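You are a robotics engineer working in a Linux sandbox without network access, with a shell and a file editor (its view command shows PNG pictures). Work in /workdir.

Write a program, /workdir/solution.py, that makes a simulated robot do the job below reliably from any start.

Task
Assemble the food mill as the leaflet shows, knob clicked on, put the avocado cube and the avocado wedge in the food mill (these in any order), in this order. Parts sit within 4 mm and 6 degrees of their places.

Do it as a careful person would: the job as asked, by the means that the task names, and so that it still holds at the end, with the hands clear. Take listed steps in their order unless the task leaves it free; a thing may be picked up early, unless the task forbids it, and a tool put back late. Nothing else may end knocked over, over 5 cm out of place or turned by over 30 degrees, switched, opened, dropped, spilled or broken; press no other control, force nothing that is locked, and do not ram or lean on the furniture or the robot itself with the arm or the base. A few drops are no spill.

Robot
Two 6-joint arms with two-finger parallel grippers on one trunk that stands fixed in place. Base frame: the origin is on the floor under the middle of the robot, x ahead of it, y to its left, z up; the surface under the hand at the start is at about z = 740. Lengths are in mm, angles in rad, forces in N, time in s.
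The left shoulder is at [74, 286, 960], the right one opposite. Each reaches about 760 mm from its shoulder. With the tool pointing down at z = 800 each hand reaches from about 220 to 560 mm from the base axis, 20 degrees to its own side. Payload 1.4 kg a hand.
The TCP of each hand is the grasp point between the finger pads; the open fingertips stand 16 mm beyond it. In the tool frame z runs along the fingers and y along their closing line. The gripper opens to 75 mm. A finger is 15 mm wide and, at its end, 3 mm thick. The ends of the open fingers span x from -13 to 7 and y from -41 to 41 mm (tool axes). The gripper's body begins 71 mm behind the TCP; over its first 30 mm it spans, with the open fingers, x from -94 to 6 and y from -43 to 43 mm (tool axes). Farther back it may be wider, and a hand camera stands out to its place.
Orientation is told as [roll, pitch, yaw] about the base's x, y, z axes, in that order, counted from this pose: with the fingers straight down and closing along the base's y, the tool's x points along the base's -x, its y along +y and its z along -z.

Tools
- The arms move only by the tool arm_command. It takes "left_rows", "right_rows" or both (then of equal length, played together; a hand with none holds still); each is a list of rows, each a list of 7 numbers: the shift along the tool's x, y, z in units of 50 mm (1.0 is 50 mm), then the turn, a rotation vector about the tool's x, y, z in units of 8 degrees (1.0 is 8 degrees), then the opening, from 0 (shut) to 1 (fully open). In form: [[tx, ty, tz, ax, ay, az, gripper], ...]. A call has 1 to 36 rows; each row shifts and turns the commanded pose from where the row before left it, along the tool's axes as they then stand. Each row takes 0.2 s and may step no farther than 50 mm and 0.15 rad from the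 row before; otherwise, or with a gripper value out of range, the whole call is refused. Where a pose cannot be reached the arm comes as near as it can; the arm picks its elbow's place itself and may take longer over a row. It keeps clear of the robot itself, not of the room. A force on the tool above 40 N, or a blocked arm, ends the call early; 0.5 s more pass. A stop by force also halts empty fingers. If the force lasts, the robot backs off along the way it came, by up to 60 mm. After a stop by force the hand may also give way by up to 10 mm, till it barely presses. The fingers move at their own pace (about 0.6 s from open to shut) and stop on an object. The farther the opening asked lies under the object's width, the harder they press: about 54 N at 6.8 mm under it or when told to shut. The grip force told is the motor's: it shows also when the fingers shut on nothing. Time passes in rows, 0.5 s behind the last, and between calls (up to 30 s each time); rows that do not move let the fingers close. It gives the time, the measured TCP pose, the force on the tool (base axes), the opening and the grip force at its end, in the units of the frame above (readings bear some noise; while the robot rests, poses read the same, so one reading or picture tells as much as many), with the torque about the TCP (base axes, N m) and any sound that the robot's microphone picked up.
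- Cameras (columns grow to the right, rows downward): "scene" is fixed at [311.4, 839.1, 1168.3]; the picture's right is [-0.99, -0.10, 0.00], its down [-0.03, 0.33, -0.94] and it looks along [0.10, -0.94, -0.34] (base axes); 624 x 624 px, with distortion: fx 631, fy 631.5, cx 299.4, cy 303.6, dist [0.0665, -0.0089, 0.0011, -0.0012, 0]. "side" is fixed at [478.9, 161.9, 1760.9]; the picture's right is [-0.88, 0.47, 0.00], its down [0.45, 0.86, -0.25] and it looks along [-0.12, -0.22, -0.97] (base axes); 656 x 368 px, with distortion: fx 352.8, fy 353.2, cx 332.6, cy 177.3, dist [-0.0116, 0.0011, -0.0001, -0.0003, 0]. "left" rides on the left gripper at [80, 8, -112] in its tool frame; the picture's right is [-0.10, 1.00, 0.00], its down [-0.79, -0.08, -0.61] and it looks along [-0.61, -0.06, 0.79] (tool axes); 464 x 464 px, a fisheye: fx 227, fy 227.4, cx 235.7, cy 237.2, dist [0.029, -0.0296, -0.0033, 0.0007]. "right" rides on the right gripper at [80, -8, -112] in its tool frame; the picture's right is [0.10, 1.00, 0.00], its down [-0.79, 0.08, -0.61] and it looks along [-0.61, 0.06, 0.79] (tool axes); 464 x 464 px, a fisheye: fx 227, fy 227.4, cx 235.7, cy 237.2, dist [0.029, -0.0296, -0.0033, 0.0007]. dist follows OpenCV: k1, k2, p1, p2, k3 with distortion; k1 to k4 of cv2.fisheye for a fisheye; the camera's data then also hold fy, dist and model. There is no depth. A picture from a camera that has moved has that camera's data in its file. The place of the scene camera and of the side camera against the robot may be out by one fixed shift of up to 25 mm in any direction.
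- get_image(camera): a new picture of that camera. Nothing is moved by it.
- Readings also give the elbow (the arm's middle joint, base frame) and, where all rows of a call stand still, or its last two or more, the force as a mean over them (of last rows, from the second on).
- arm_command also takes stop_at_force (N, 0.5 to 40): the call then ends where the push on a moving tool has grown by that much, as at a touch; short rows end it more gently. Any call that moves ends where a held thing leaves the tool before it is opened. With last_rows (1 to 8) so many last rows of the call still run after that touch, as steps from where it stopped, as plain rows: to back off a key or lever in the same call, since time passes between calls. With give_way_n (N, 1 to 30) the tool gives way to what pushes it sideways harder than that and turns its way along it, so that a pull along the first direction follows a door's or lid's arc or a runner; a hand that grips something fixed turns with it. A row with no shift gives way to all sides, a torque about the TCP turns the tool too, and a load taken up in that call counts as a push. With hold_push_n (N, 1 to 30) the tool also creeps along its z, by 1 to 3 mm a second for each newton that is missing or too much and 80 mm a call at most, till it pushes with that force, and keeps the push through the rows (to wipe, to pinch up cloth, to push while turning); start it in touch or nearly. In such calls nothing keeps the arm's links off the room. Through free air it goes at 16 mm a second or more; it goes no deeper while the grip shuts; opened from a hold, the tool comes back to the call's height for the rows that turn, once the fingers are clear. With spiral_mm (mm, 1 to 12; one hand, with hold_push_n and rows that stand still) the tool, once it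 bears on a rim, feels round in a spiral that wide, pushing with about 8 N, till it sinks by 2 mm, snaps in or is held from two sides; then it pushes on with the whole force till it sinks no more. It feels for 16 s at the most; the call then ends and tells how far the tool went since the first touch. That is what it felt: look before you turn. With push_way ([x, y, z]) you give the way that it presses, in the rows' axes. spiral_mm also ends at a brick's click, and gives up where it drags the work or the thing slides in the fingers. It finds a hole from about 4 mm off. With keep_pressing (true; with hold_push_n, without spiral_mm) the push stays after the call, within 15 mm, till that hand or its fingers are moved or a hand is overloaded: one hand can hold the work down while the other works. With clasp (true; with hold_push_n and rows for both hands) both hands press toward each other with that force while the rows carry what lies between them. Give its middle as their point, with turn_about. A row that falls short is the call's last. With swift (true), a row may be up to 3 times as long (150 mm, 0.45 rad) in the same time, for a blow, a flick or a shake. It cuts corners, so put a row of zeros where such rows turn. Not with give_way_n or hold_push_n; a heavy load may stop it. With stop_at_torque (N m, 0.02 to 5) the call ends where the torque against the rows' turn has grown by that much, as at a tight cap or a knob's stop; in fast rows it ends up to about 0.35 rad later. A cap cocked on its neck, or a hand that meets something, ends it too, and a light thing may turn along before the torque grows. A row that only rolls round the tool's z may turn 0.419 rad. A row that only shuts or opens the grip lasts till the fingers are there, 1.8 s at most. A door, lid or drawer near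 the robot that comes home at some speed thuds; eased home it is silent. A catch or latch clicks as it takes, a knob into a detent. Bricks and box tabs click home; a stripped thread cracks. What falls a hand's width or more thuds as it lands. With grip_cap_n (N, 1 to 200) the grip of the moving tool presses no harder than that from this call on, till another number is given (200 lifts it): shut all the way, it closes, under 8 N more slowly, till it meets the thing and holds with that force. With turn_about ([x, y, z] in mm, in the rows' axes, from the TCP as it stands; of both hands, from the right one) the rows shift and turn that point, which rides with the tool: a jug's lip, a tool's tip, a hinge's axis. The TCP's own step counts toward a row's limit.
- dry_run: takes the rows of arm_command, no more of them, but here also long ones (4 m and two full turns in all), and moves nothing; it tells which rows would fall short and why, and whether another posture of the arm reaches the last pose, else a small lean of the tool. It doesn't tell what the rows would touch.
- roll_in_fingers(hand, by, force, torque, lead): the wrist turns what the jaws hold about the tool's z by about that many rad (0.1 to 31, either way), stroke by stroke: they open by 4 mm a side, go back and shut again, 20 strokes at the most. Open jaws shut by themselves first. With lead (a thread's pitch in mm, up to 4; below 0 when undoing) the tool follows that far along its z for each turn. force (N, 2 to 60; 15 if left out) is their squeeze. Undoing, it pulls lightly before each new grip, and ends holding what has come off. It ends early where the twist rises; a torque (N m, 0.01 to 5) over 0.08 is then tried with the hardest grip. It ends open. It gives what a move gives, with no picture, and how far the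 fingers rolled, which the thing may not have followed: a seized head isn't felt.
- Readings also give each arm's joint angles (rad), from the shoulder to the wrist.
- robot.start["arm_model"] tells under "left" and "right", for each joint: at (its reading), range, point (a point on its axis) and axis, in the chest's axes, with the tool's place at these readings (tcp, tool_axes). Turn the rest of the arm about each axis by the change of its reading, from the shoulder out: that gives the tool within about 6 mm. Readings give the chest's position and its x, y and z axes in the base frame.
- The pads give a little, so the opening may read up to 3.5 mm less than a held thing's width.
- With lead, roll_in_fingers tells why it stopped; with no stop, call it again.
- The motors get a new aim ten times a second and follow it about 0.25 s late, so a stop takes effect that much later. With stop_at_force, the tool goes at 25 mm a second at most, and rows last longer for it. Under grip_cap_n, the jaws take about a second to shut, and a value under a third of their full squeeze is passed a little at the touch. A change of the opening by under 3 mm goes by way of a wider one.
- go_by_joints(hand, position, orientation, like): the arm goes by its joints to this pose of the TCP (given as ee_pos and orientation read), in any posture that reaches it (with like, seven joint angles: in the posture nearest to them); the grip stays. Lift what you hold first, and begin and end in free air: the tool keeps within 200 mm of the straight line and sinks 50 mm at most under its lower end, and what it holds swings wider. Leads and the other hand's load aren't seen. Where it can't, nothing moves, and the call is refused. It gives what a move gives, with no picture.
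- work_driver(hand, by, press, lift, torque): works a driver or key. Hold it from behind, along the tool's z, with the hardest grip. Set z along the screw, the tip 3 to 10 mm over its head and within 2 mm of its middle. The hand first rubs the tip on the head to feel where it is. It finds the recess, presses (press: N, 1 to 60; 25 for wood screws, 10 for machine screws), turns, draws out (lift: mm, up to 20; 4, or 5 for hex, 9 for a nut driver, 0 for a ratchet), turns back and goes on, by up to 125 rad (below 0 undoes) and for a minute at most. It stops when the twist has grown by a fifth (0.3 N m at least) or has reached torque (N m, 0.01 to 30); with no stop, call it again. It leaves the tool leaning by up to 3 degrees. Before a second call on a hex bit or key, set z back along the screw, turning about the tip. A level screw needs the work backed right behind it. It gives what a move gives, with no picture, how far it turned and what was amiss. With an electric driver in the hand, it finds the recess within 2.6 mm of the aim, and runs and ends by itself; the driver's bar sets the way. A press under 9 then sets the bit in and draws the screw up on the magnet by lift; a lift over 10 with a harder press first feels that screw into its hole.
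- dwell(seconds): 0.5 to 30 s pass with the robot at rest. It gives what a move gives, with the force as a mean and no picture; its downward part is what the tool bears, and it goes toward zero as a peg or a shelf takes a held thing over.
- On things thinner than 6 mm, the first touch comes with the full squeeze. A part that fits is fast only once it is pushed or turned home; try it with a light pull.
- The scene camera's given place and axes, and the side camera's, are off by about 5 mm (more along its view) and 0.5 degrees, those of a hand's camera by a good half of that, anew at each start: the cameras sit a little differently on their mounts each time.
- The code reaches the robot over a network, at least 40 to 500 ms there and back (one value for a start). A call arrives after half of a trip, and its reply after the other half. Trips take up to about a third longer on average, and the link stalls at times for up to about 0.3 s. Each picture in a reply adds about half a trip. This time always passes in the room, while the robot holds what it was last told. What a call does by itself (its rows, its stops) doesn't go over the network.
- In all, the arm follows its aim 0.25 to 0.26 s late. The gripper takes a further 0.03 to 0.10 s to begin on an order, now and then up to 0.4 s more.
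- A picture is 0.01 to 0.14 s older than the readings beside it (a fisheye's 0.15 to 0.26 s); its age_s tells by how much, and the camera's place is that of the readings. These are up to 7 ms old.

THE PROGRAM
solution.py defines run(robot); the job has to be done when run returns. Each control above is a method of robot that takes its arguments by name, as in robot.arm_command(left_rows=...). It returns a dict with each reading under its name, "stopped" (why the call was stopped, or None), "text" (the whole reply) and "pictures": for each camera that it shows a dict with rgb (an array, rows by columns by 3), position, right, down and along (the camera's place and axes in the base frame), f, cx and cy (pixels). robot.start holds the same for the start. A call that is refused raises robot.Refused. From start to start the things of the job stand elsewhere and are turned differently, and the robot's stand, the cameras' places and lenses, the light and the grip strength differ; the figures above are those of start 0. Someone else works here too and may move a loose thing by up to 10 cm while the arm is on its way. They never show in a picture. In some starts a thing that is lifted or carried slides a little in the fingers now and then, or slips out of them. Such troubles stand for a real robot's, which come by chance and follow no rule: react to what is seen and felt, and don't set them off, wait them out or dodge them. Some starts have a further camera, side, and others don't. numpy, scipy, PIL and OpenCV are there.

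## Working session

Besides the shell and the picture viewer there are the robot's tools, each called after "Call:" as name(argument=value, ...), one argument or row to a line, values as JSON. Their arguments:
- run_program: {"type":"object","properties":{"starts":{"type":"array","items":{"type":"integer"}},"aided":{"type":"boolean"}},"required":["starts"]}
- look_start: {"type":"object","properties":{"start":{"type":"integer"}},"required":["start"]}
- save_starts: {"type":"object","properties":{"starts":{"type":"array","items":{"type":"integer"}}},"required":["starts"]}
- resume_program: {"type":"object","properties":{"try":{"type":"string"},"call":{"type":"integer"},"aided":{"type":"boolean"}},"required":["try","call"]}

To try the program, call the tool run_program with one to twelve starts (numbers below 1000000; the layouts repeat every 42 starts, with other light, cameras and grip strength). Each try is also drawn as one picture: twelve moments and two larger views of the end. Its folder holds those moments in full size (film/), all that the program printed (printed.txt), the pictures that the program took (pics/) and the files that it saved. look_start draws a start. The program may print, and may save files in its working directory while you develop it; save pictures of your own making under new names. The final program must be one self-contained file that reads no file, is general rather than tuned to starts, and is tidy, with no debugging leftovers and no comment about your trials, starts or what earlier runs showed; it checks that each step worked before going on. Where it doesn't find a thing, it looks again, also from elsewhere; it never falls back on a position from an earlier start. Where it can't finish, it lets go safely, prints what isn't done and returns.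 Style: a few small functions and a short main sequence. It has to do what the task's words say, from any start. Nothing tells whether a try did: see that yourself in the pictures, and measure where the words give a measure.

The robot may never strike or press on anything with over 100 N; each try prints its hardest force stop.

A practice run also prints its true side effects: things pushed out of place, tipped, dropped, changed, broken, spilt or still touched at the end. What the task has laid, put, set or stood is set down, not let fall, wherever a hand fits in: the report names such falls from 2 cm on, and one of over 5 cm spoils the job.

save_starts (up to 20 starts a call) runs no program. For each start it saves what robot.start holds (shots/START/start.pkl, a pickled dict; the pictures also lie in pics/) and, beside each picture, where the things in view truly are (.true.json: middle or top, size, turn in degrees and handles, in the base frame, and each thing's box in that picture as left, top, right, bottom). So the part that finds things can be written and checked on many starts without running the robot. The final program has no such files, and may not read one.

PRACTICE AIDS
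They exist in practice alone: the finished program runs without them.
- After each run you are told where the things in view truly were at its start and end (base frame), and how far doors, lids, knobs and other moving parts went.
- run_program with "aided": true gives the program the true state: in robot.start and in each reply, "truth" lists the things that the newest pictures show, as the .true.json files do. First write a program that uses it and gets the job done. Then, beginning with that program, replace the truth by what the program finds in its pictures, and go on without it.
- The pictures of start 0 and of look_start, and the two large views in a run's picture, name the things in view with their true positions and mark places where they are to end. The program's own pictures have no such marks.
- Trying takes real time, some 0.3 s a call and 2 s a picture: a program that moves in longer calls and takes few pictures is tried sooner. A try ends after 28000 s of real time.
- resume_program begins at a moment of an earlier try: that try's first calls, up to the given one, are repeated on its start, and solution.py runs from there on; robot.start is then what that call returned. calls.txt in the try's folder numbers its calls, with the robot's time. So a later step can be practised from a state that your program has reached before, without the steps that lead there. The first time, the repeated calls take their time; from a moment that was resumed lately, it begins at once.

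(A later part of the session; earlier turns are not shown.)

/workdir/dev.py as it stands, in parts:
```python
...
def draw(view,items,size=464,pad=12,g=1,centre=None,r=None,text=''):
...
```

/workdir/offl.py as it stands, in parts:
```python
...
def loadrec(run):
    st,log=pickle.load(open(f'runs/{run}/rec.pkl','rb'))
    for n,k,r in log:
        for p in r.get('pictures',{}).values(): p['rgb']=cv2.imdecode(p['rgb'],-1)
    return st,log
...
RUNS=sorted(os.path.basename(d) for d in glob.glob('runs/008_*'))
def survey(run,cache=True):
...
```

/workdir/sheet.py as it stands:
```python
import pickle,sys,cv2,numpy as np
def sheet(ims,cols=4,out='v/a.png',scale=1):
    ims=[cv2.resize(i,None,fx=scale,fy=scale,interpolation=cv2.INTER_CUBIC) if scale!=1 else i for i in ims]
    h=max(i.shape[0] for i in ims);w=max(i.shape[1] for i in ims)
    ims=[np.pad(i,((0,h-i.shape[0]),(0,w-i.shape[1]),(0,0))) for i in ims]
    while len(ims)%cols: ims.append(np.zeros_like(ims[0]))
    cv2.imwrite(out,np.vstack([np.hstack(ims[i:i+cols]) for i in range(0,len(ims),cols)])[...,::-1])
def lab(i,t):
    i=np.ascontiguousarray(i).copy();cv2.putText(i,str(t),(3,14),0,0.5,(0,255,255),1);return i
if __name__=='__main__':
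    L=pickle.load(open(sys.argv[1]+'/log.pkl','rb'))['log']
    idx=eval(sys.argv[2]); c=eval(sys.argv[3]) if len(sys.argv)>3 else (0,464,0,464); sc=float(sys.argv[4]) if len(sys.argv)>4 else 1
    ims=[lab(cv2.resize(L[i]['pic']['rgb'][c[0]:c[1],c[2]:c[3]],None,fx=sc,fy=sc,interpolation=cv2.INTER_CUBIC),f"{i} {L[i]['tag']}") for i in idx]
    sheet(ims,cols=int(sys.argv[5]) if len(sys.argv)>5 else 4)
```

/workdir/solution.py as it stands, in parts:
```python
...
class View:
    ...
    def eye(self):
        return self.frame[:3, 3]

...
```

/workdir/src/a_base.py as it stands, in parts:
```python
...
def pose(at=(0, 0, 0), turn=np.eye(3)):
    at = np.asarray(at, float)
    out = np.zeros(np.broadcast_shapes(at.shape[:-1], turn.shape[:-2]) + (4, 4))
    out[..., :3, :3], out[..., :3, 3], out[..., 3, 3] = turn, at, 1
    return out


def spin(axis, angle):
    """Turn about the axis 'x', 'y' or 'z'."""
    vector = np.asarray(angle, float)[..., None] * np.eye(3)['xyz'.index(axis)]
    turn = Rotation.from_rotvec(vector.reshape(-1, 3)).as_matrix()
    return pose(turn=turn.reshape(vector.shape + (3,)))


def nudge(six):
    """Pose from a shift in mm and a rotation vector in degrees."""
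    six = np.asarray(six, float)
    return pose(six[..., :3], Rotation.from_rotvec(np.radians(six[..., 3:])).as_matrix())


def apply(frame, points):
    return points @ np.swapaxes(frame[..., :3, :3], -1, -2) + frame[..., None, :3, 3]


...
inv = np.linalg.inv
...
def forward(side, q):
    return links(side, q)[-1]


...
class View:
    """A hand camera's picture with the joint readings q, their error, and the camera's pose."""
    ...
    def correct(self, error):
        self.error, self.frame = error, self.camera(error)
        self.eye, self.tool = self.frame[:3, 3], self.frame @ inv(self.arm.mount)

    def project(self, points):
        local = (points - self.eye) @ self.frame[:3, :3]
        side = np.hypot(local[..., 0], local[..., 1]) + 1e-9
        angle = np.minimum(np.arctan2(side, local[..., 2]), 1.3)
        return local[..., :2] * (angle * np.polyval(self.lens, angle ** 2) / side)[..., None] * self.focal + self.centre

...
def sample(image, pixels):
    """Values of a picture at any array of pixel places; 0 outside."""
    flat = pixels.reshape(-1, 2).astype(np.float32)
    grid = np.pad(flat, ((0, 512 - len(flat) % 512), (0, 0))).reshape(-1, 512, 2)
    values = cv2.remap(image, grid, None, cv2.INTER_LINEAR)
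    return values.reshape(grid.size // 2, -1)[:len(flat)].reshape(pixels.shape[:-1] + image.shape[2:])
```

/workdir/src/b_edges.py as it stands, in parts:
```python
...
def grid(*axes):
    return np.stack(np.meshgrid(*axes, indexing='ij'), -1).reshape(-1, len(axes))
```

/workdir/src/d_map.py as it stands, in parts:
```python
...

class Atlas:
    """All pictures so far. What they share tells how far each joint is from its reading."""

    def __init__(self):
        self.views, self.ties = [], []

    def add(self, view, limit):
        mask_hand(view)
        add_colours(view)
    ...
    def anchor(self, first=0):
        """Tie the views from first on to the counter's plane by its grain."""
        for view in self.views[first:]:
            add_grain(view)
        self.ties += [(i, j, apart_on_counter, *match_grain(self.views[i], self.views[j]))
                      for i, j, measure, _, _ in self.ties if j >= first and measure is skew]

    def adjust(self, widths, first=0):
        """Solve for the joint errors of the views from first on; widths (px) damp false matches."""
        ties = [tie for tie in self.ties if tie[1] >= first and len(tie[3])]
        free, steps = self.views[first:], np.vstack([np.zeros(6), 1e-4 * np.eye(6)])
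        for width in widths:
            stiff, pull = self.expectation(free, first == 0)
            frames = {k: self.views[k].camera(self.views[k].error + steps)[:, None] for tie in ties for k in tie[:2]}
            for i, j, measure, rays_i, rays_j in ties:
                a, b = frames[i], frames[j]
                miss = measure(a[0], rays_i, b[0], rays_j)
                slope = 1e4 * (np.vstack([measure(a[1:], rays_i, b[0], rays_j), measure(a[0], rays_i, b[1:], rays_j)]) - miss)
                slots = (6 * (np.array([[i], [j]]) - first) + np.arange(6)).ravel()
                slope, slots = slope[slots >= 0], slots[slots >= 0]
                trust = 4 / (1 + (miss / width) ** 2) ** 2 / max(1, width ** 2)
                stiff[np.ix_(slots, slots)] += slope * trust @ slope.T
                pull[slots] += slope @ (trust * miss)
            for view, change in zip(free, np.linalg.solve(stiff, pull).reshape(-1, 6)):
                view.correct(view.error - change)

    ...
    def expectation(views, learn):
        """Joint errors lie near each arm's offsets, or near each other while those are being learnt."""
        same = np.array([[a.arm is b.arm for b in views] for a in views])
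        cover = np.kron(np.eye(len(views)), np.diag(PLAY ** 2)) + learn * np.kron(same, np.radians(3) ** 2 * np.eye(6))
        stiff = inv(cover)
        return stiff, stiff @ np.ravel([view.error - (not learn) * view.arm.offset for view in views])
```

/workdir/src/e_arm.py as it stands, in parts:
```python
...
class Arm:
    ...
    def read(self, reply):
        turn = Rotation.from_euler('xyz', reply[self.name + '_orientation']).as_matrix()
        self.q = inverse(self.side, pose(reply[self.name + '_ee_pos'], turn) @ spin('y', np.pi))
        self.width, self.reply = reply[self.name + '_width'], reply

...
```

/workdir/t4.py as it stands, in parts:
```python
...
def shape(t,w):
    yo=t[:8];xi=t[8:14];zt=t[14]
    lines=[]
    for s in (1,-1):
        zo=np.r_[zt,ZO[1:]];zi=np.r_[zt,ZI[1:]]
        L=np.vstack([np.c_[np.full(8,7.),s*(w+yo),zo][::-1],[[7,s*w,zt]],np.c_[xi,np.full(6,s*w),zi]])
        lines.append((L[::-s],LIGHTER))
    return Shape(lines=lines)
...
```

```bash
cd /workdir; cat > t2.py <<'E'
from offl import *
for run,h in (('008_start65','right'),('008_start51','left'),('008_start59','right'),('008_start86','right')):
    st,log=loadrec(run)
    R=[r for n,k,r in log if n=='arm_command' and h+'_rows' in k]
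    R=R[-8:-4]
    for r in R: print(run,r[h+'_joint angles'],r[h+'_ee_pos'],r['t'],r[h+'_wrist_force'])
print(R[1]['text'][:900])
E
python3 t2.py
```

```text
008_start65 [0.602, 0.398, 0.0, 1.527, 1.384, 1.534, 0.244] [290.4, -121.3, 945.6] 43.5 [-1.5, -0.7, -1.7]
008_start65 [0.681, 0.962, 0.0, 0.534, 1.384, 1.566, -0.009] [445.4, 12.4, 945.7] 46.2 [-8.6, -7.5, -4.8]
008_start65 [0.497, 0.939, 0.0, 0.63, 1.091, 1.595, 0.051] [544.1, -38.8, 942.9] 48.6 [8.6, 5.2, 2.1]
008_start65 [0.424, 0.581, 0.0, 1.318, 0.766, 1.644, -1.251] [549.2, -137.9, 941.6] 53.1 [2.7, 1.4, 0.6]
008_start51 [0.599, 0.4, 0.0, 1.527, 1.381, 1.532, 0.253] [291.0, 121.3, 944.8] 8.0 [-0.9, 1.3, -0.2]
008_start51 [0.679, 0.981, 0.0, 0.494, 1.395, 1.562, -0.014] [448.4, -14.4, 947.1] 10.5 [-7.3, 5.4, -4.3]
008_start51 [0.499, 0.941, 0.0, 0.627, 1.093, 1.599, 0.045] [544.9, 39.1, 942.9] 12.5 [7.3, -4.0, 1.9]
008_start51 [0.424, 0.583, 0.0, 1.311, 0.773, 1.644, -1.25] [549.2, 137.9, 942.2] 16.8 [2.7, -1.2, 0.9]
008_start59 [0.597, 0.394, 0.0, 1.529, 1.382, 1.532, 0.246] [291.0, -122.5, 945.5] 44.6 [-5.6, -4.0, -2.3]
008_start59 [0.681, 1.018, 0.0, 0.449, 1.534, 1.566, -0.005] [427.1, -2.5, 940.2] 47.3 [5.3, 3.1, 2.2]
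008_start59 [0.497, 0.925, 0.0, 0.656, 1.082, 1.597, 0.047] [542.3, -40.1, 942.6] 49.3 [-1.4, 0.1, -1.2]
008_start59 [0.426, 0.586, 0.0, 1.309, 0.773, 1.642, -1.246] [549.4, -137.1, 941.8] 53.8 [2.2, 1.2, 0.6]
008_start86 [0.6, 0.391, 0.0, 1.539, 1.377, 1.532, 0.25] [289.0, -122.5, 944.9] 47.3 [-2.5, -1.0, -0.6]
008_start86 [0.682, 0.967, 0.0, 0.513, 1.489, 1.567, -0.009] [427.9, -1.3, 947.6] 50.1 [-3.0, -1.4, -1.5]
008_start86 [0.503, 0.925, 0.0, 0.663, 1.079, 1.597, 0.051] [541.3, -38.3, 941.0] 52.4 [-0.5, 0.2, -0.4]
008_start86 [0.426, 0.578, 0.0, 1.321, 0.763, 1.644, -1.25] [549.1, -137.6, 942.7] 57.0 [1.7, 1.8, 0.5]
t: 50.1
left_ee_pos: [280.9, 399.3, 1008.6]
left_orientation: [-0.002, 0.003, 0.293]
left_wrist_force: [0.5, 0.3, -0.8]
left_torque: [0.01, -0.01, -0.02]
left_width: 75.2
left_finger_force: 0.0
left_joint angles: [-0.405, 0.059, 0.0, 1.649, 1.435, 1.569, -0.112]
left_elbow: [90.4, 311.7, 1223.3]
right_ee_pos: [427.9, -1.3, 947.6]
right_orientation: [0.002, -0.173, 0.691]
right_wrist_force: [-3.0, -1.4, -1.5]
right_torque: [0.03, 0.06, -0.02]
right_width: 75.0
right_finger_force: 0.0
right_joint angles: [0.682, 0.967, 0.0, 0.513, 1.489, 1.567, -0.009]
right_elbow: [241.8, -149.7, 1111.3]
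right joints allow a turn about the tool's z of: [2.094, -2.094]
chest position: [0.1, 0.0, 960.0]
chest axes: [[1.0, 0.0, 0.0], [0.0, 1.0, 0.0], [0.0, 0.0, 1.0]]
```

```bash
cd /workdir; cat > t3.py <<'E'
from offl import *
import dev
def camera(s,e):
    e=np.asarray(e);S=pose([60,-300*s.arm.side,960]);six_=np.zeros(e.shape[:-1]+(6,));six_[...,3:5]=np.degrees(e[...,6:8]);six_[...,:3]=e[...,8:11]*500
    return S@nudge(six_)@inv(S)@forward(s.arm.side,s.q+e[...,:6])@s.arm.mount
N=11
src=open('src/d_map.py').read();src=src[src.index('class Atlas'):].replace('np.zeros(6)','np.zeros(N)').replace('1e-4 * np.eye(6)','1e-4*np.eye(N)').replace('(6 * (','(N * (').replace('np.arange(6)','np.arange(N)').replace('reshape(-1, 6)','reshape(-1,N)').replace('np.radians(3) ** 2 * np.eye(6)','np.diag(np.radians([3]*6+[1,1,.01,.01,.01])**2)')
PLAY=np.radians([.2,.15,.15,.2,.25,.25,.01,.01,.01,.01,.01]);exec(src)
E=[]
for run in RUNS:
    at,V,arms,T=survey(run);old=View.camera;View.camera=camera;at=Atlas()
    V=[v for i,v in enumerate(V) if not(i%8==2 and run[9:] in('65','51'))]
    for v in V: v.correct(np.r_[v.error,np.zeros(5)]);v.arm.offset=np.zeros(N);at.add(v,10)
    at.adjust([4,2,1,.7]);at.anchor();at.adjust([4,2,1,.7,.5,.5])
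    for a in arms.values():
        e=np.degrees([v.error for v in V if v.arm is a]);print(run,a.name,e.mean(0)[:8],e.std(0)[:6])
        if len(e)==8:E.append(e-e.mean(0))
    View.camera=old
print(np.mean(E,0)[:,:6]);print(np.std(E,0)[:,:6])
E
python3 t3.py
```

```text
008_start126 left [-0.8   0.1   0.23  0.06 -2.14  1.82  0.2  -0.43] [0.1  0.09 0.12 0.25 0.22 0.08]
008_start126 right [ 0.25  0.52 -0.05  0.01  1.06 -1.42  0.34 -0.53] [0.12 0.07 0.09 0.2  0.15 0.11]
008_start47 left [-0.09  0.63 -0.23 -0.91 -2.33  1.25  0.31 -0.83] [0.12 0.09 0.14 0.14 0.14 0.08]
008_start47 right [-0.58  1.56  0.2   0.75  1.4   1.1   0.38 -1.32] [0.11 0.1  0.06 0.29 0.17 0.13]
008_start50 left [ 0.83  0.43 -0.55 -0.73  1.28  0.08  0.19 -0.55] [0.13 0.1  0.06 0.22 0.15 0.13]
008_start50 right [-0.59  0.96  0.06 -0.05 -0.49  0.13 -0.21 -1.11] [0.09 0.06 0.09 0.18 0.09 0.09]
008_start51 left [-2.07  0.86 -0.4   2.92  1.01 -0.31 -0.28 -0.45] [0.11 0.04 0.07 0.22 0.14 0.08]
008_start51 right [ 1.51  0.74 -0.49 -1.94 -1.57  1.54 -0.12 -0.79] [0.17 0.08 0.1  0.19 0.12 0.12]
008_start58 left [-0.79  0.83 -0.54  1.56  1.16 -1.03  0.02 -0.57] [0.1  0.09 0.09 0.19 0.16 0.13]
008_start58 right [ 1.47 -0.03  0.35 -2.26  0.76 -0.77 -0.04 -0.5 ] [0.1  0.15 0.1  0.25 0.17 0.11]
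008_start59 left [-2.05  1.02 -1.07  2.21  0.8  -0.75 -0.09 -0.38] [0.15 0.08 0.08 0.21 0.2  0.1 ]
008_start59 right [ 1.08 -0.2  -0.3  -3.2  -1.57  2.12  1.27  0.08] [0.15 0.53 0.44 0.42 0.18 0.31]
008_start65 left [ 2.03  0.61 -0.79 -2.34 -1.53  0.26  0.26 -0.64] [0.12 0.13 0.09 0.18 0.17 0.07]
008_start65 right [-1.19  1.01 -0.76  3.99  3.98  0.03  0.05 -0.32] [0.12 0.11 0.05 0.22 0.11 0.11]
008_start67 left [ 0.61 -0.56 -0.13 -1.31  1.07 -1.4   0.26  0.02] [0.13 0.08 0.06 0.26 0.11 0.11]
008_start67 right [-0.82  0.47  0.61 -0.9  -0.91  1.11 -0.02 -0.95] [0.14 0.09 0.1  0.18 0.1  0.08]
008_start69 left [-1.2   0.93 -0.28  2.66  0.41 -1.4   0.52 -0.9 ] [0.1  0.05 0.08 0.2  0.09 0.07]
008_start69 right [ 1.83  0.83  0.62 -2.    1.28 -1.86  0.39 -1.34] [0.1  0.12 0.1  0.15 0.15 0.07]
008_start73 left [ 0.32  0.07 -0.25 -3.18  1.71  1.03 -0.26 -0.65] [0.09 0.23 0.19 0.24 0.15 0.12]
008_start73 right [-0.63  0.05 -0.41 -3.48 -1.54 -1.23  0.34 -0.24] [0.15 0.23 0.19 0.23 0.13 0.1 ]
008_start77 left [-1.12  1.71 -0.58  2.81 -2.07 -4.88  0.52 -1.05] [0.16 0.12 0.08 0.16 0.16 0.06]
008_start77 right [ 0.09  1.11 -0.09  0.92 -1.06 -1.59  0.16 -0.96] [0.15 0.09 0.09 0.18 0.27 0.09]
008_start86 left [-1.28  0.25  0.42 -1.85 -2.76  1.03  0.4  -1.16] [0.09 0.11 0.1  0.23 0.13 0.1 ]
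008_start86 right [ 1.02  0.5  -0.12 -2.48  1.89 -4.33  0.26 -0.79] [0.12 0.09 0.11 0.17 0.06 0.11]
[[-0.07 -0.04 -0.16 -0.27 -0.05  0.02]
 [-0.11 -0.01 -0.06 -0.26  0.21  0.03]
 [-0.1  -0.1  -0.07 -0.04  0.06  0.06]
 [ 0.12  0.13  0.13  0.16 -0.03 -0.07]
 [ 0.13  0.07  0.11  0.21 -0.22  0.02]
 [ 0.12  0.05  0.03  0.06 -0.03 -0.01]
 [-0.09 -0.01 -0.    0.03  0.02  0.01]
 [ 0.   -0.09  0.02  0.12  0.04 -0.06]]
[[0.09 0.07 0.07 0.1  0.07 0.13]
 [0.08 0.11 0.11 0.12 0.1  0.12]
 [0.08 0.32 0.24 0.27 0.06 0.06]
 [0.03 0.12 0.1  0.13 0.1  0.12]
 [0.05 0.12 0.09 0.11 0.12 0.13]
 [0.09 0.05 0.04 0.08 0.11 0.12]
 [0.06 0.12 0.07 0.14 0.12 0.09]
 [0.06 0.09 0.05 0.13 0.15 0.11]]
```

```bash
cd /workdir; cat > t4.py <<'E'
from offl import *
def ortho(v,F,r,z,size=440):
    a=np.linspace(-r,r,size);P=apply(F,grid(a,a,[z]));px=v.project(P).reshape(size,size,2)
    im=sample(v.rgb,px).copy()
    for k in np.arange(-r+r%20,r,20):
        i=int((k+r)/2/r*(size-1));im[i,::6]=(0,0,0) if k else (255,0,0);im[::6,i]=(0,0,0) if k else (255,0,0)
    return im
at,V,arms,T=survey('008_start65');ims=[]
def fr(n,back=0): t=T[n];return pose([*t['centre'][:2],740])@spin('z',np.radians(t['yaw']))@pose([back,0,0])
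for i in (13,14): ims.append(ortho(V[i],fr('oak peg board'),90,12))
ims+=[ortho(V[14],fr('blue tasting dish'),90,9),ortho(V[6],fr('mill hopper',60),90,68)]
at,V,arms,T=survey('008_start86')
def crop(v,P,r,size=440,g=1,text=''):
    P=np.array(P,float);c=v.project(P);rr=227*r/np.linalg.norm(P-v.eye)
    return draw(v,[(np.zeros((0,3)),np.eye(4))],size,centre=c,r=rr,g=g,text=text)
D=pickle.load(open('runs/005_start2/log.pkl','rb'))['log']
ims+=[cv2.resize(D[i]['pic']['rgb'][a:a+147,b:b+147],(440,440),interpolation=cv2.INTER_CUBIC) for i,a,b in((16,140,50),(19,60,130),(20,60,130),(21,80,130))]
ims+=[cv2.resize(D[i]['pic']['rgb'][:330,67:397],(440,440),interpolation=cv2.INTER_CUBIC) for i in (24,26,27,28)]
sheet(ims,4)
E
python3 t4.py
```

```text
(no output)
```

View /workdir/v/a.png

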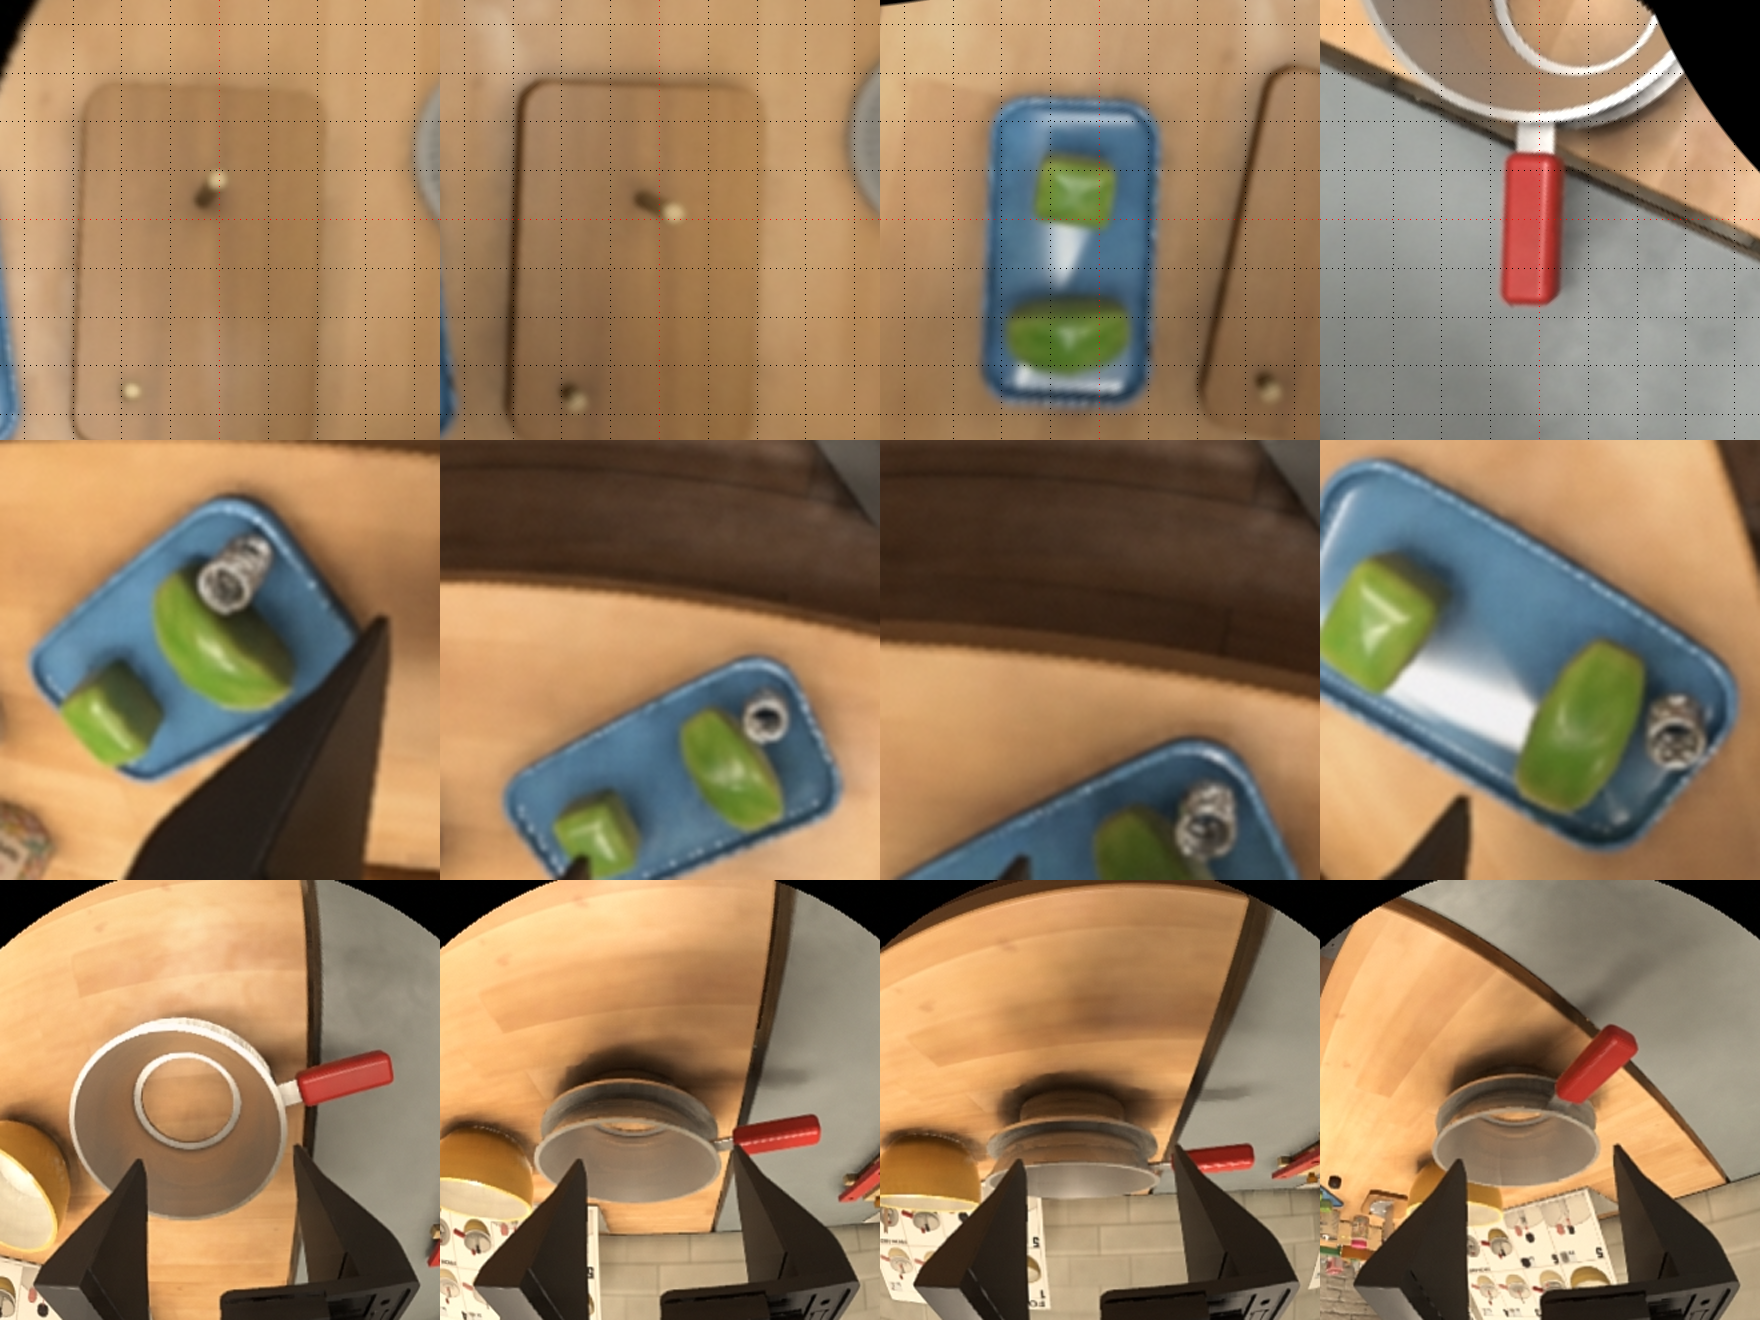

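```bash
cd /workdir; ls; wc -l src/*.py; cat src/a_base.py src/b_edges.py
```

```text
__pycache__
ba.py
build.py
cam.py
dev.py
geo.py
lib.py
offl.py
pics
rec.py
runs
sheet.py
shots
solution.py
src
start0
t1.py
t10.py
t11.py
t12.py
t2.py
t3.py
t4.py
t5.py
t6.py
t7.py
t8.py
t9.py
tab.py
v
x1.py
x2.py
  148 src/a_base.py
  120 src/b_edges.py
   37 src/c_hand.py
  167 src/d_map.py
   52 src/e_arm.py
  524 total
import cv2
import numpy as np
from scipy import ndimage
from scipy.optimize import least_squares
from scipy.spatial import cKDTree
from scipy.spatial.transform import Rotation

TABLE = 740.0
UP = np.array([0.0, 0.0, 1.0])


class Trouble(Exception):
    """A step that did not work out."""


# ---------------------------------------------------------------- poses (4 x 4 matrices, mm)

def pose(at=(0, 0, 0), turn=np.eye(3)):
    at = np.asarray(at, float)
    out = np.zeros(np.broadcast_shapes(at.shape[:-1], turn.shape[:-2]) + (4, 4))
    out[..., :3, :3], out[..., :3, 3], out[..., 3, 3] = turn, at, 1
    return out


def spin(axis, angle):
    """Turn about the axis 'x', 'y' or 'z'."""
    vector = np.asarray(angle, float)[..., None] * np.eye(3)['xyz'.index(axis)]
    turn = Rotation.from_rotvec(vector.reshape(-1, 3)).as_matrix()
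    return pose(turn=turn.reshape(vector.shape + (3,)))


def nudge(six):
    """Pose from a shift in mm and a rotation vector in degrees."""
    six = np.asarray(six, float)
    return pose(six[..., :3], Rotation.from_rotvec(np.radians(six[..., 3:])).as_matrix())


def apply(frame, points):
    return points @ np.swapaxes(frame[..., :3, :3], -1, -2) + frame[..., None, :3, 3]


def unit(vector):
    return vector / (np.linalg.norm(vector, axis=-1, keepdims=True) + 1e-12)


def wrap(angle):
    return (angle + np.pi) % (2 * np.pi) - np.pi


def azimuth(vector):
    return np.arctan2(vector[..., 1], vector[..., 0])


def pointing(at, heading, pitch=0.0):
    """Tool pose: fingers down, then tipped by pitch toward heading; the camera trails behind."""
    return pose(at) @ spin('z', heading) @ spin('y', np.pi - np.asarray(pitch))


inv = np.linalg.inv

# ---------------------------------------------------------------- arm kinematics

UPPER_ARM, FOREARM, FOREARM_BEND, WRIST = 264.0, 252.24, 0.2402, 74.0
HAND = np.array([44.0, 0.0, 166.3])
JOINT_RANGE = np.array([[-2.583, -1.536, 0.035, -1.536, 0.035, -2.059],
                        [3.019, 2.059, 3.054, 1.536, 3.107, 2.059]])


def links(side, q):
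    """Frames at shoulder, elbow, forearm's end, wrist and TCP. side is 1 (right) or -1 (left)."""
    q = np.moveaxis(q, -1, 0)
    shoulder = pose([60, -300 * side, 960]) @ spin('z', side * q[0]) @ pose([20, 0, 0])
    elbow = shoulder @ spin('y', q[1]) @ pose(UPPER_ARM * UP)
    end = elbow @ spin('y', q[2] - FOREARM_BEND) @ pose(FOREARM * UP)
    wrist = end @ spin('y', q[3] + FOREARM_BEND) @ pose(WRIST * UP)
    tcp = wrist @ spin('x', side * (q[4] - np.pi / 2)) @ spin('z', side * q[5]) @ pose(HAND)
    return shoulder, elbow, end, wrist, tcp


def forward(side, q):
    return links(side, q)[-1]


def inverse(side, tcp):
    """Joint angles for a TCP pose, elbow up; nan where it is out of reach."""
    wrist = tcp[..., :3, 3] - tcp[..., :3, :3] @ HAND - [60, -300 * side, 960]
    swing = azimuth(wrist)
    local = spin('z', -swing) @ tcp
    slope = np.arctan2(local[..., 0, 2], local[..., 2, 2]) % (2 * np.pi)
    lean = -np.arcsin(np.clip(local[..., 1, 2], -1, 1))
    roll = np.arctan2(local[..., 1, 0], local[..., 1, 1])
    out = np.hypot(wrist[..., 0], wrist[..., 1]) - 20 - WRIST * np.sin(slope)
    up = wrist[..., 2] - WRIST * np.cos(slope)
    cosine = (out ** 2 + up ** 2 - UPPER_ARM ** 2 - FOREARM ** 2) / (2 * UPPER_ARM * FOREARM)
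    bend = np.arccos(np.where(np.abs(cosine) < 1, cosine, np.nan))
    lift = np.arctan2(out, up) - np.arctan2(FOREARM * np.sin(bend), UPPER_ARM + FOREARM * cosine)
    elbow = bend + FOREARM_BEND
    return np.stack([side * swing, lift, elbow, slope - lift - elbow, side * lean + np.pi / 2, side * roll], -1)


# ---------------------------------------------------------------- pictures

def picture_frame(picture):
    axes = np.array([picture['right'], picture['down'], picture['along']]).T
    return pose(picture['position'], Rotation.from_matrix(axes).as_matrix())


class View:
    """A hand camera's picture with the joint readings q, their error, and the camera's pose."""

    def __init__(self, picture, arm):
        self.arm, self.width, self.rgb = arm, arm.width, picture['rgb']
        self.q = inverse(arm.side, picture_frame(picture) @ inv(arm.stated))
        self.correct(arm.offset)
        self.focal = np.array([picture['f'], picture['fy']])
        self.centre = np.array([picture['cx'], picture['cy']])
        self.lens = np.r_[np.asarray(picture['dist'])[::-1], 1.0]
        self.lab = cv2.cvtColor(self.rgb.astype(np.float32) / 255, cv2.COLOR_RGB2Lab)
        self.clear = np.ones(self.rgb.shape[:2], np.float32)

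    def camera(self, error):
        return forward(self.arm.side, self.q + error) @ self.arm.mount

    def correct(self, error):
        self.error, self.frame = error, self.camera(error)
        self.eye, self.tool = self.frame[:3, 3], self.frame @ inv(self.arm.mount)

    def project(self, points):
        local = (points - self.eye) @ self.frame[:3, :3]
        side = np.hypot(local[..., 0], local[..., 1]) + 1e-9
        angle = np.minimum(np.arctan2(side, local[..., 2]), 1.3)
        return local[..., :2] * (angle * np.polyval(self.lens, angle ** 2) / side)[..., None] * self.focal + self.centre

    def rays(self, pixels):
        """Directions of these pixels in the camera's axes."""
        flat = (pixels - self.centre) / self.focal
        angle = radius = np.linalg.norm(flat, axis=-1, keepdims=True)
        for _ in range(8):
            angle = np.minimum(radius / np.polyval(self.lens, angle ** 2), 1.3)
        return np.concatenate([unit(flat) * np.sin(angle), np.cos(angle)], -1)


def sample(image, pixels):
    """Values of a picture at any array of pixel places; 0 outside."""
    flat = pixels.reshape(-1, 2).astype(np.float32)
    grid = np.pad(flat, ((0, 512 - len(flat) % 512), (0, 0))).reshape(-1, 512, 2)
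    values = cv2.remap(image, grid, None, cv2.INTER_LINEAR)
    return values.reshape(grid.size // 2, -1)[:len(flat)].reshape(pixels.shape[:-1] + image.shape[2:])
# ---------------------------------------------------------------- fitting outlines to pictures

LIGHTER, LESS_RED = np.array([1.0, 0, 0]), np.array([0, -1.0, 0])


def ring(radius, z, count=48, start=0.0, end=2 * np.pi):
    angle = np.linspace(start, end, count + 1)
    return np.stack([radius * np.cos(angle), radius * np.sin(angle), z + 0 * angle], -1)


def lathe(*profile):
    """Points of a turned body from (radius, z) pairs."""
    return np.vstack([ring(radius, z, 32) for radius, z in profile])


def box(low, high):
    return np.array(np.meshgrid(*zip(low, high)), float).reshape(3, -1).T


class Shape:
    """Convex solids and lines. Each comes with the colour step (Lab) across its edge, or None."""

    def __init__(self, solids=(), lines=()):
        self.solids, self.lines = list(solids), list(lines)

    def outline(self, view, frame, spacing=1.5):
        """Visible edge points, their directions (both in the shape's frame) and colour steps."""
        lines, hulls = list(self.lines), []
        for points, step in self.solids:
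            pixels = view.project(apply(frame, points)).astype(np.float32)
            corners = cv2.convexHull(pixels, returnPoints=False)[:, 0]
            lines.append((points[np.r_[corners, corners[0]]], step))
            hulls.append((pixels[corners], np.linalg.norm(apply(frame, points) - view.eye, axis=1)[corners]))
        found = []
        for line, step in lines:
            run = np.r_[0, np.cumsum(np.linalg.norm(np.diff(view.project(apply(frame, line)), axis=0), axis=1))]
            marks = np.arange(spacing / 2, run[-1], spacing)
            before, after = (np.stack([np.interp(marks + d, run, c) for c in line.T], -1) for d in (-0.3, 0.3))
            steps = np.tile(np.zeros(3) if step is None else step, (len(marks), 1))
            found.append(np.hstack([(before + after) / 2, unit(after - before), steps]))
        found = np.vstack(found)
        world = apply(frame, found[:, :3])
        pixels, distance = view.project(world), np.linalg.norm(world - view.eye, axis=1)
        seen = sample(view.clear, pixels) > 0.5
        for corners, depth in hulls:
            along = unit(np.roll(corners, -1, 0) - corners)
            offset = pixels[:, None] - corners
            inside = (along[:, 0] * offset[..., 1] - along[:, 1] * offset[..., 0]).min(1) > 0.8
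            nearest = np.linalg.norm(offset, axis=2).argmin(1)
            seen &= ~(inside & (distance > depth[nearest] - 2))
        return found[seen, :3], found[seen, 3:6], found[seen, 6:]


def edge_profiles(view, frame, outline, offsets):
    """Pixels and normals of an outline, and the edge strength at these offsets along the normals."""
    points, directions, steps = outline
    pixels = view.project(apply(frame, points))
    along = unit(view.project(apply(frame, points + 0.1 * directions)) - pixels)
    normals = np.stack([along[..., 1], -along[..., 0]], -1)
    places = pixels[..., None, :] + offsets[:, None] * normals[..., None, :]
    change = sample(view.lab, places + 0.8 * normals[..., None, :]) - sample(view.lab, places - 0.8 * normals[..., None, :])
    signed = np.maximum(np.sum(change * steps[:, None], -1), 0)
    strength = np.where(steps.any(1)[:, None], signed, np.linalg.norm(change * [0.7, 1, 1], axis=-1))
    return pixels, normals, strength


def nearest_edges(view, frame, outline, reach):
    """The edge in the picture that goes with each point of an outline, with a weight."""
    offsets = np.arange(-reach - 0.5, reach + 0.75, 0.5)
    pixels, normals, strength = edge_profiles(view, frame, outline, offsets)
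    strength = ndimage.gaussian_filter(strength, (0.7, 0.7))
    left, middle, right = strength[:, :-2], strength[:, 1:-1], strength[:, 2:]
    merit = middle / (middle + 8) * np.exp(-0.5 * (offsets[1:-1] / reach) ** 2) * ((middle >= left) & (middle >= right))
    best = np.arange(len(pixels)), merit.argmax(1)
    bend = np.maximum(2 * middle[best] - left[best] - right[best], 1e-3)
    offset = offsets[1:-1][best[1]] + np.clip(0.25 * (right[best] - left[best]) / bend, -0.25, 0.25)
    weight = (merit[best] > 0) * middle[best] ** 2 / (middle[best] ** 2 + 9)
    return pixels + offset[:, None] * normals, normals, weight, np.abs(offset)


def fit(shape, views, place, spread, reaches=(4, 3, 2, 1.5)):
    """Move a shape onto the edges in the views. place(x, view) is its pose for the numbers x,
    which start at 0 and are trusted within spread. Gives x and the share of outline that fits."""
    spread = np.asarray(spread, float)
    x = np.zeros(len(spread))
    for reach in reaches:
        pairs = []
        for view in views:
            outline = shape.outline(view, place(x, view))
            if len(outline[0]) > 5:
                pairs.append((view, outline[0], *nearest_edges(view, place(x, view), outline, reach)))
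        if not pairs:
            return x, 0.0

        def misses(x):
            return np.concatenate([np.sum((view.project(apply(place(x, view), points)) - edges) * normals, 1)
                                   for view, points, edges, normals, _, _ in pairs])

        weight = np.concatenate([pair[4] for pair in pairs])
        slope = np.stack([(misses(x + step) - misses(x - step)) / 0.02 for step in 0.01 * np.eye(len(x))], 1)
        miss, change = misses(x), np.zeros(len(x))
        for width in (reach, reach / 2, reach / 3, reach / 4):
            trust = weight / (1 + ((miss + slope @ change) / width) ** 2) ** 2
            change = -np.linalg.solve(slope.T * trust @ slope + np.diag(spread ** -2.0),
                                      slope.T @ (trust * miss) + x / spread ** 2)
        x = x + change
    return x, float(np.mean(weight * (np.abs(misses(x)) < 0.8)))


def edge_score(shape, view, near, frames, reach=1.0):
    """How well the shape lies on edges at each of these poses, all close to the pose near."""
    outline = shape.outline(view, near, 3.0)
    if not len(outline[0]):
        return np.zeros(len(frames))
    strength = edge_profiles(view, frames, outline, np.array([-reach, 0, reach]))[2].max(-1)
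    return np.mean(strength / (strength + 8), -1)


def grid(*axes):
    return np.stack(np.meshgrid(*axes, indexing='ij'), -1).reshape(-1, len(axes))
```

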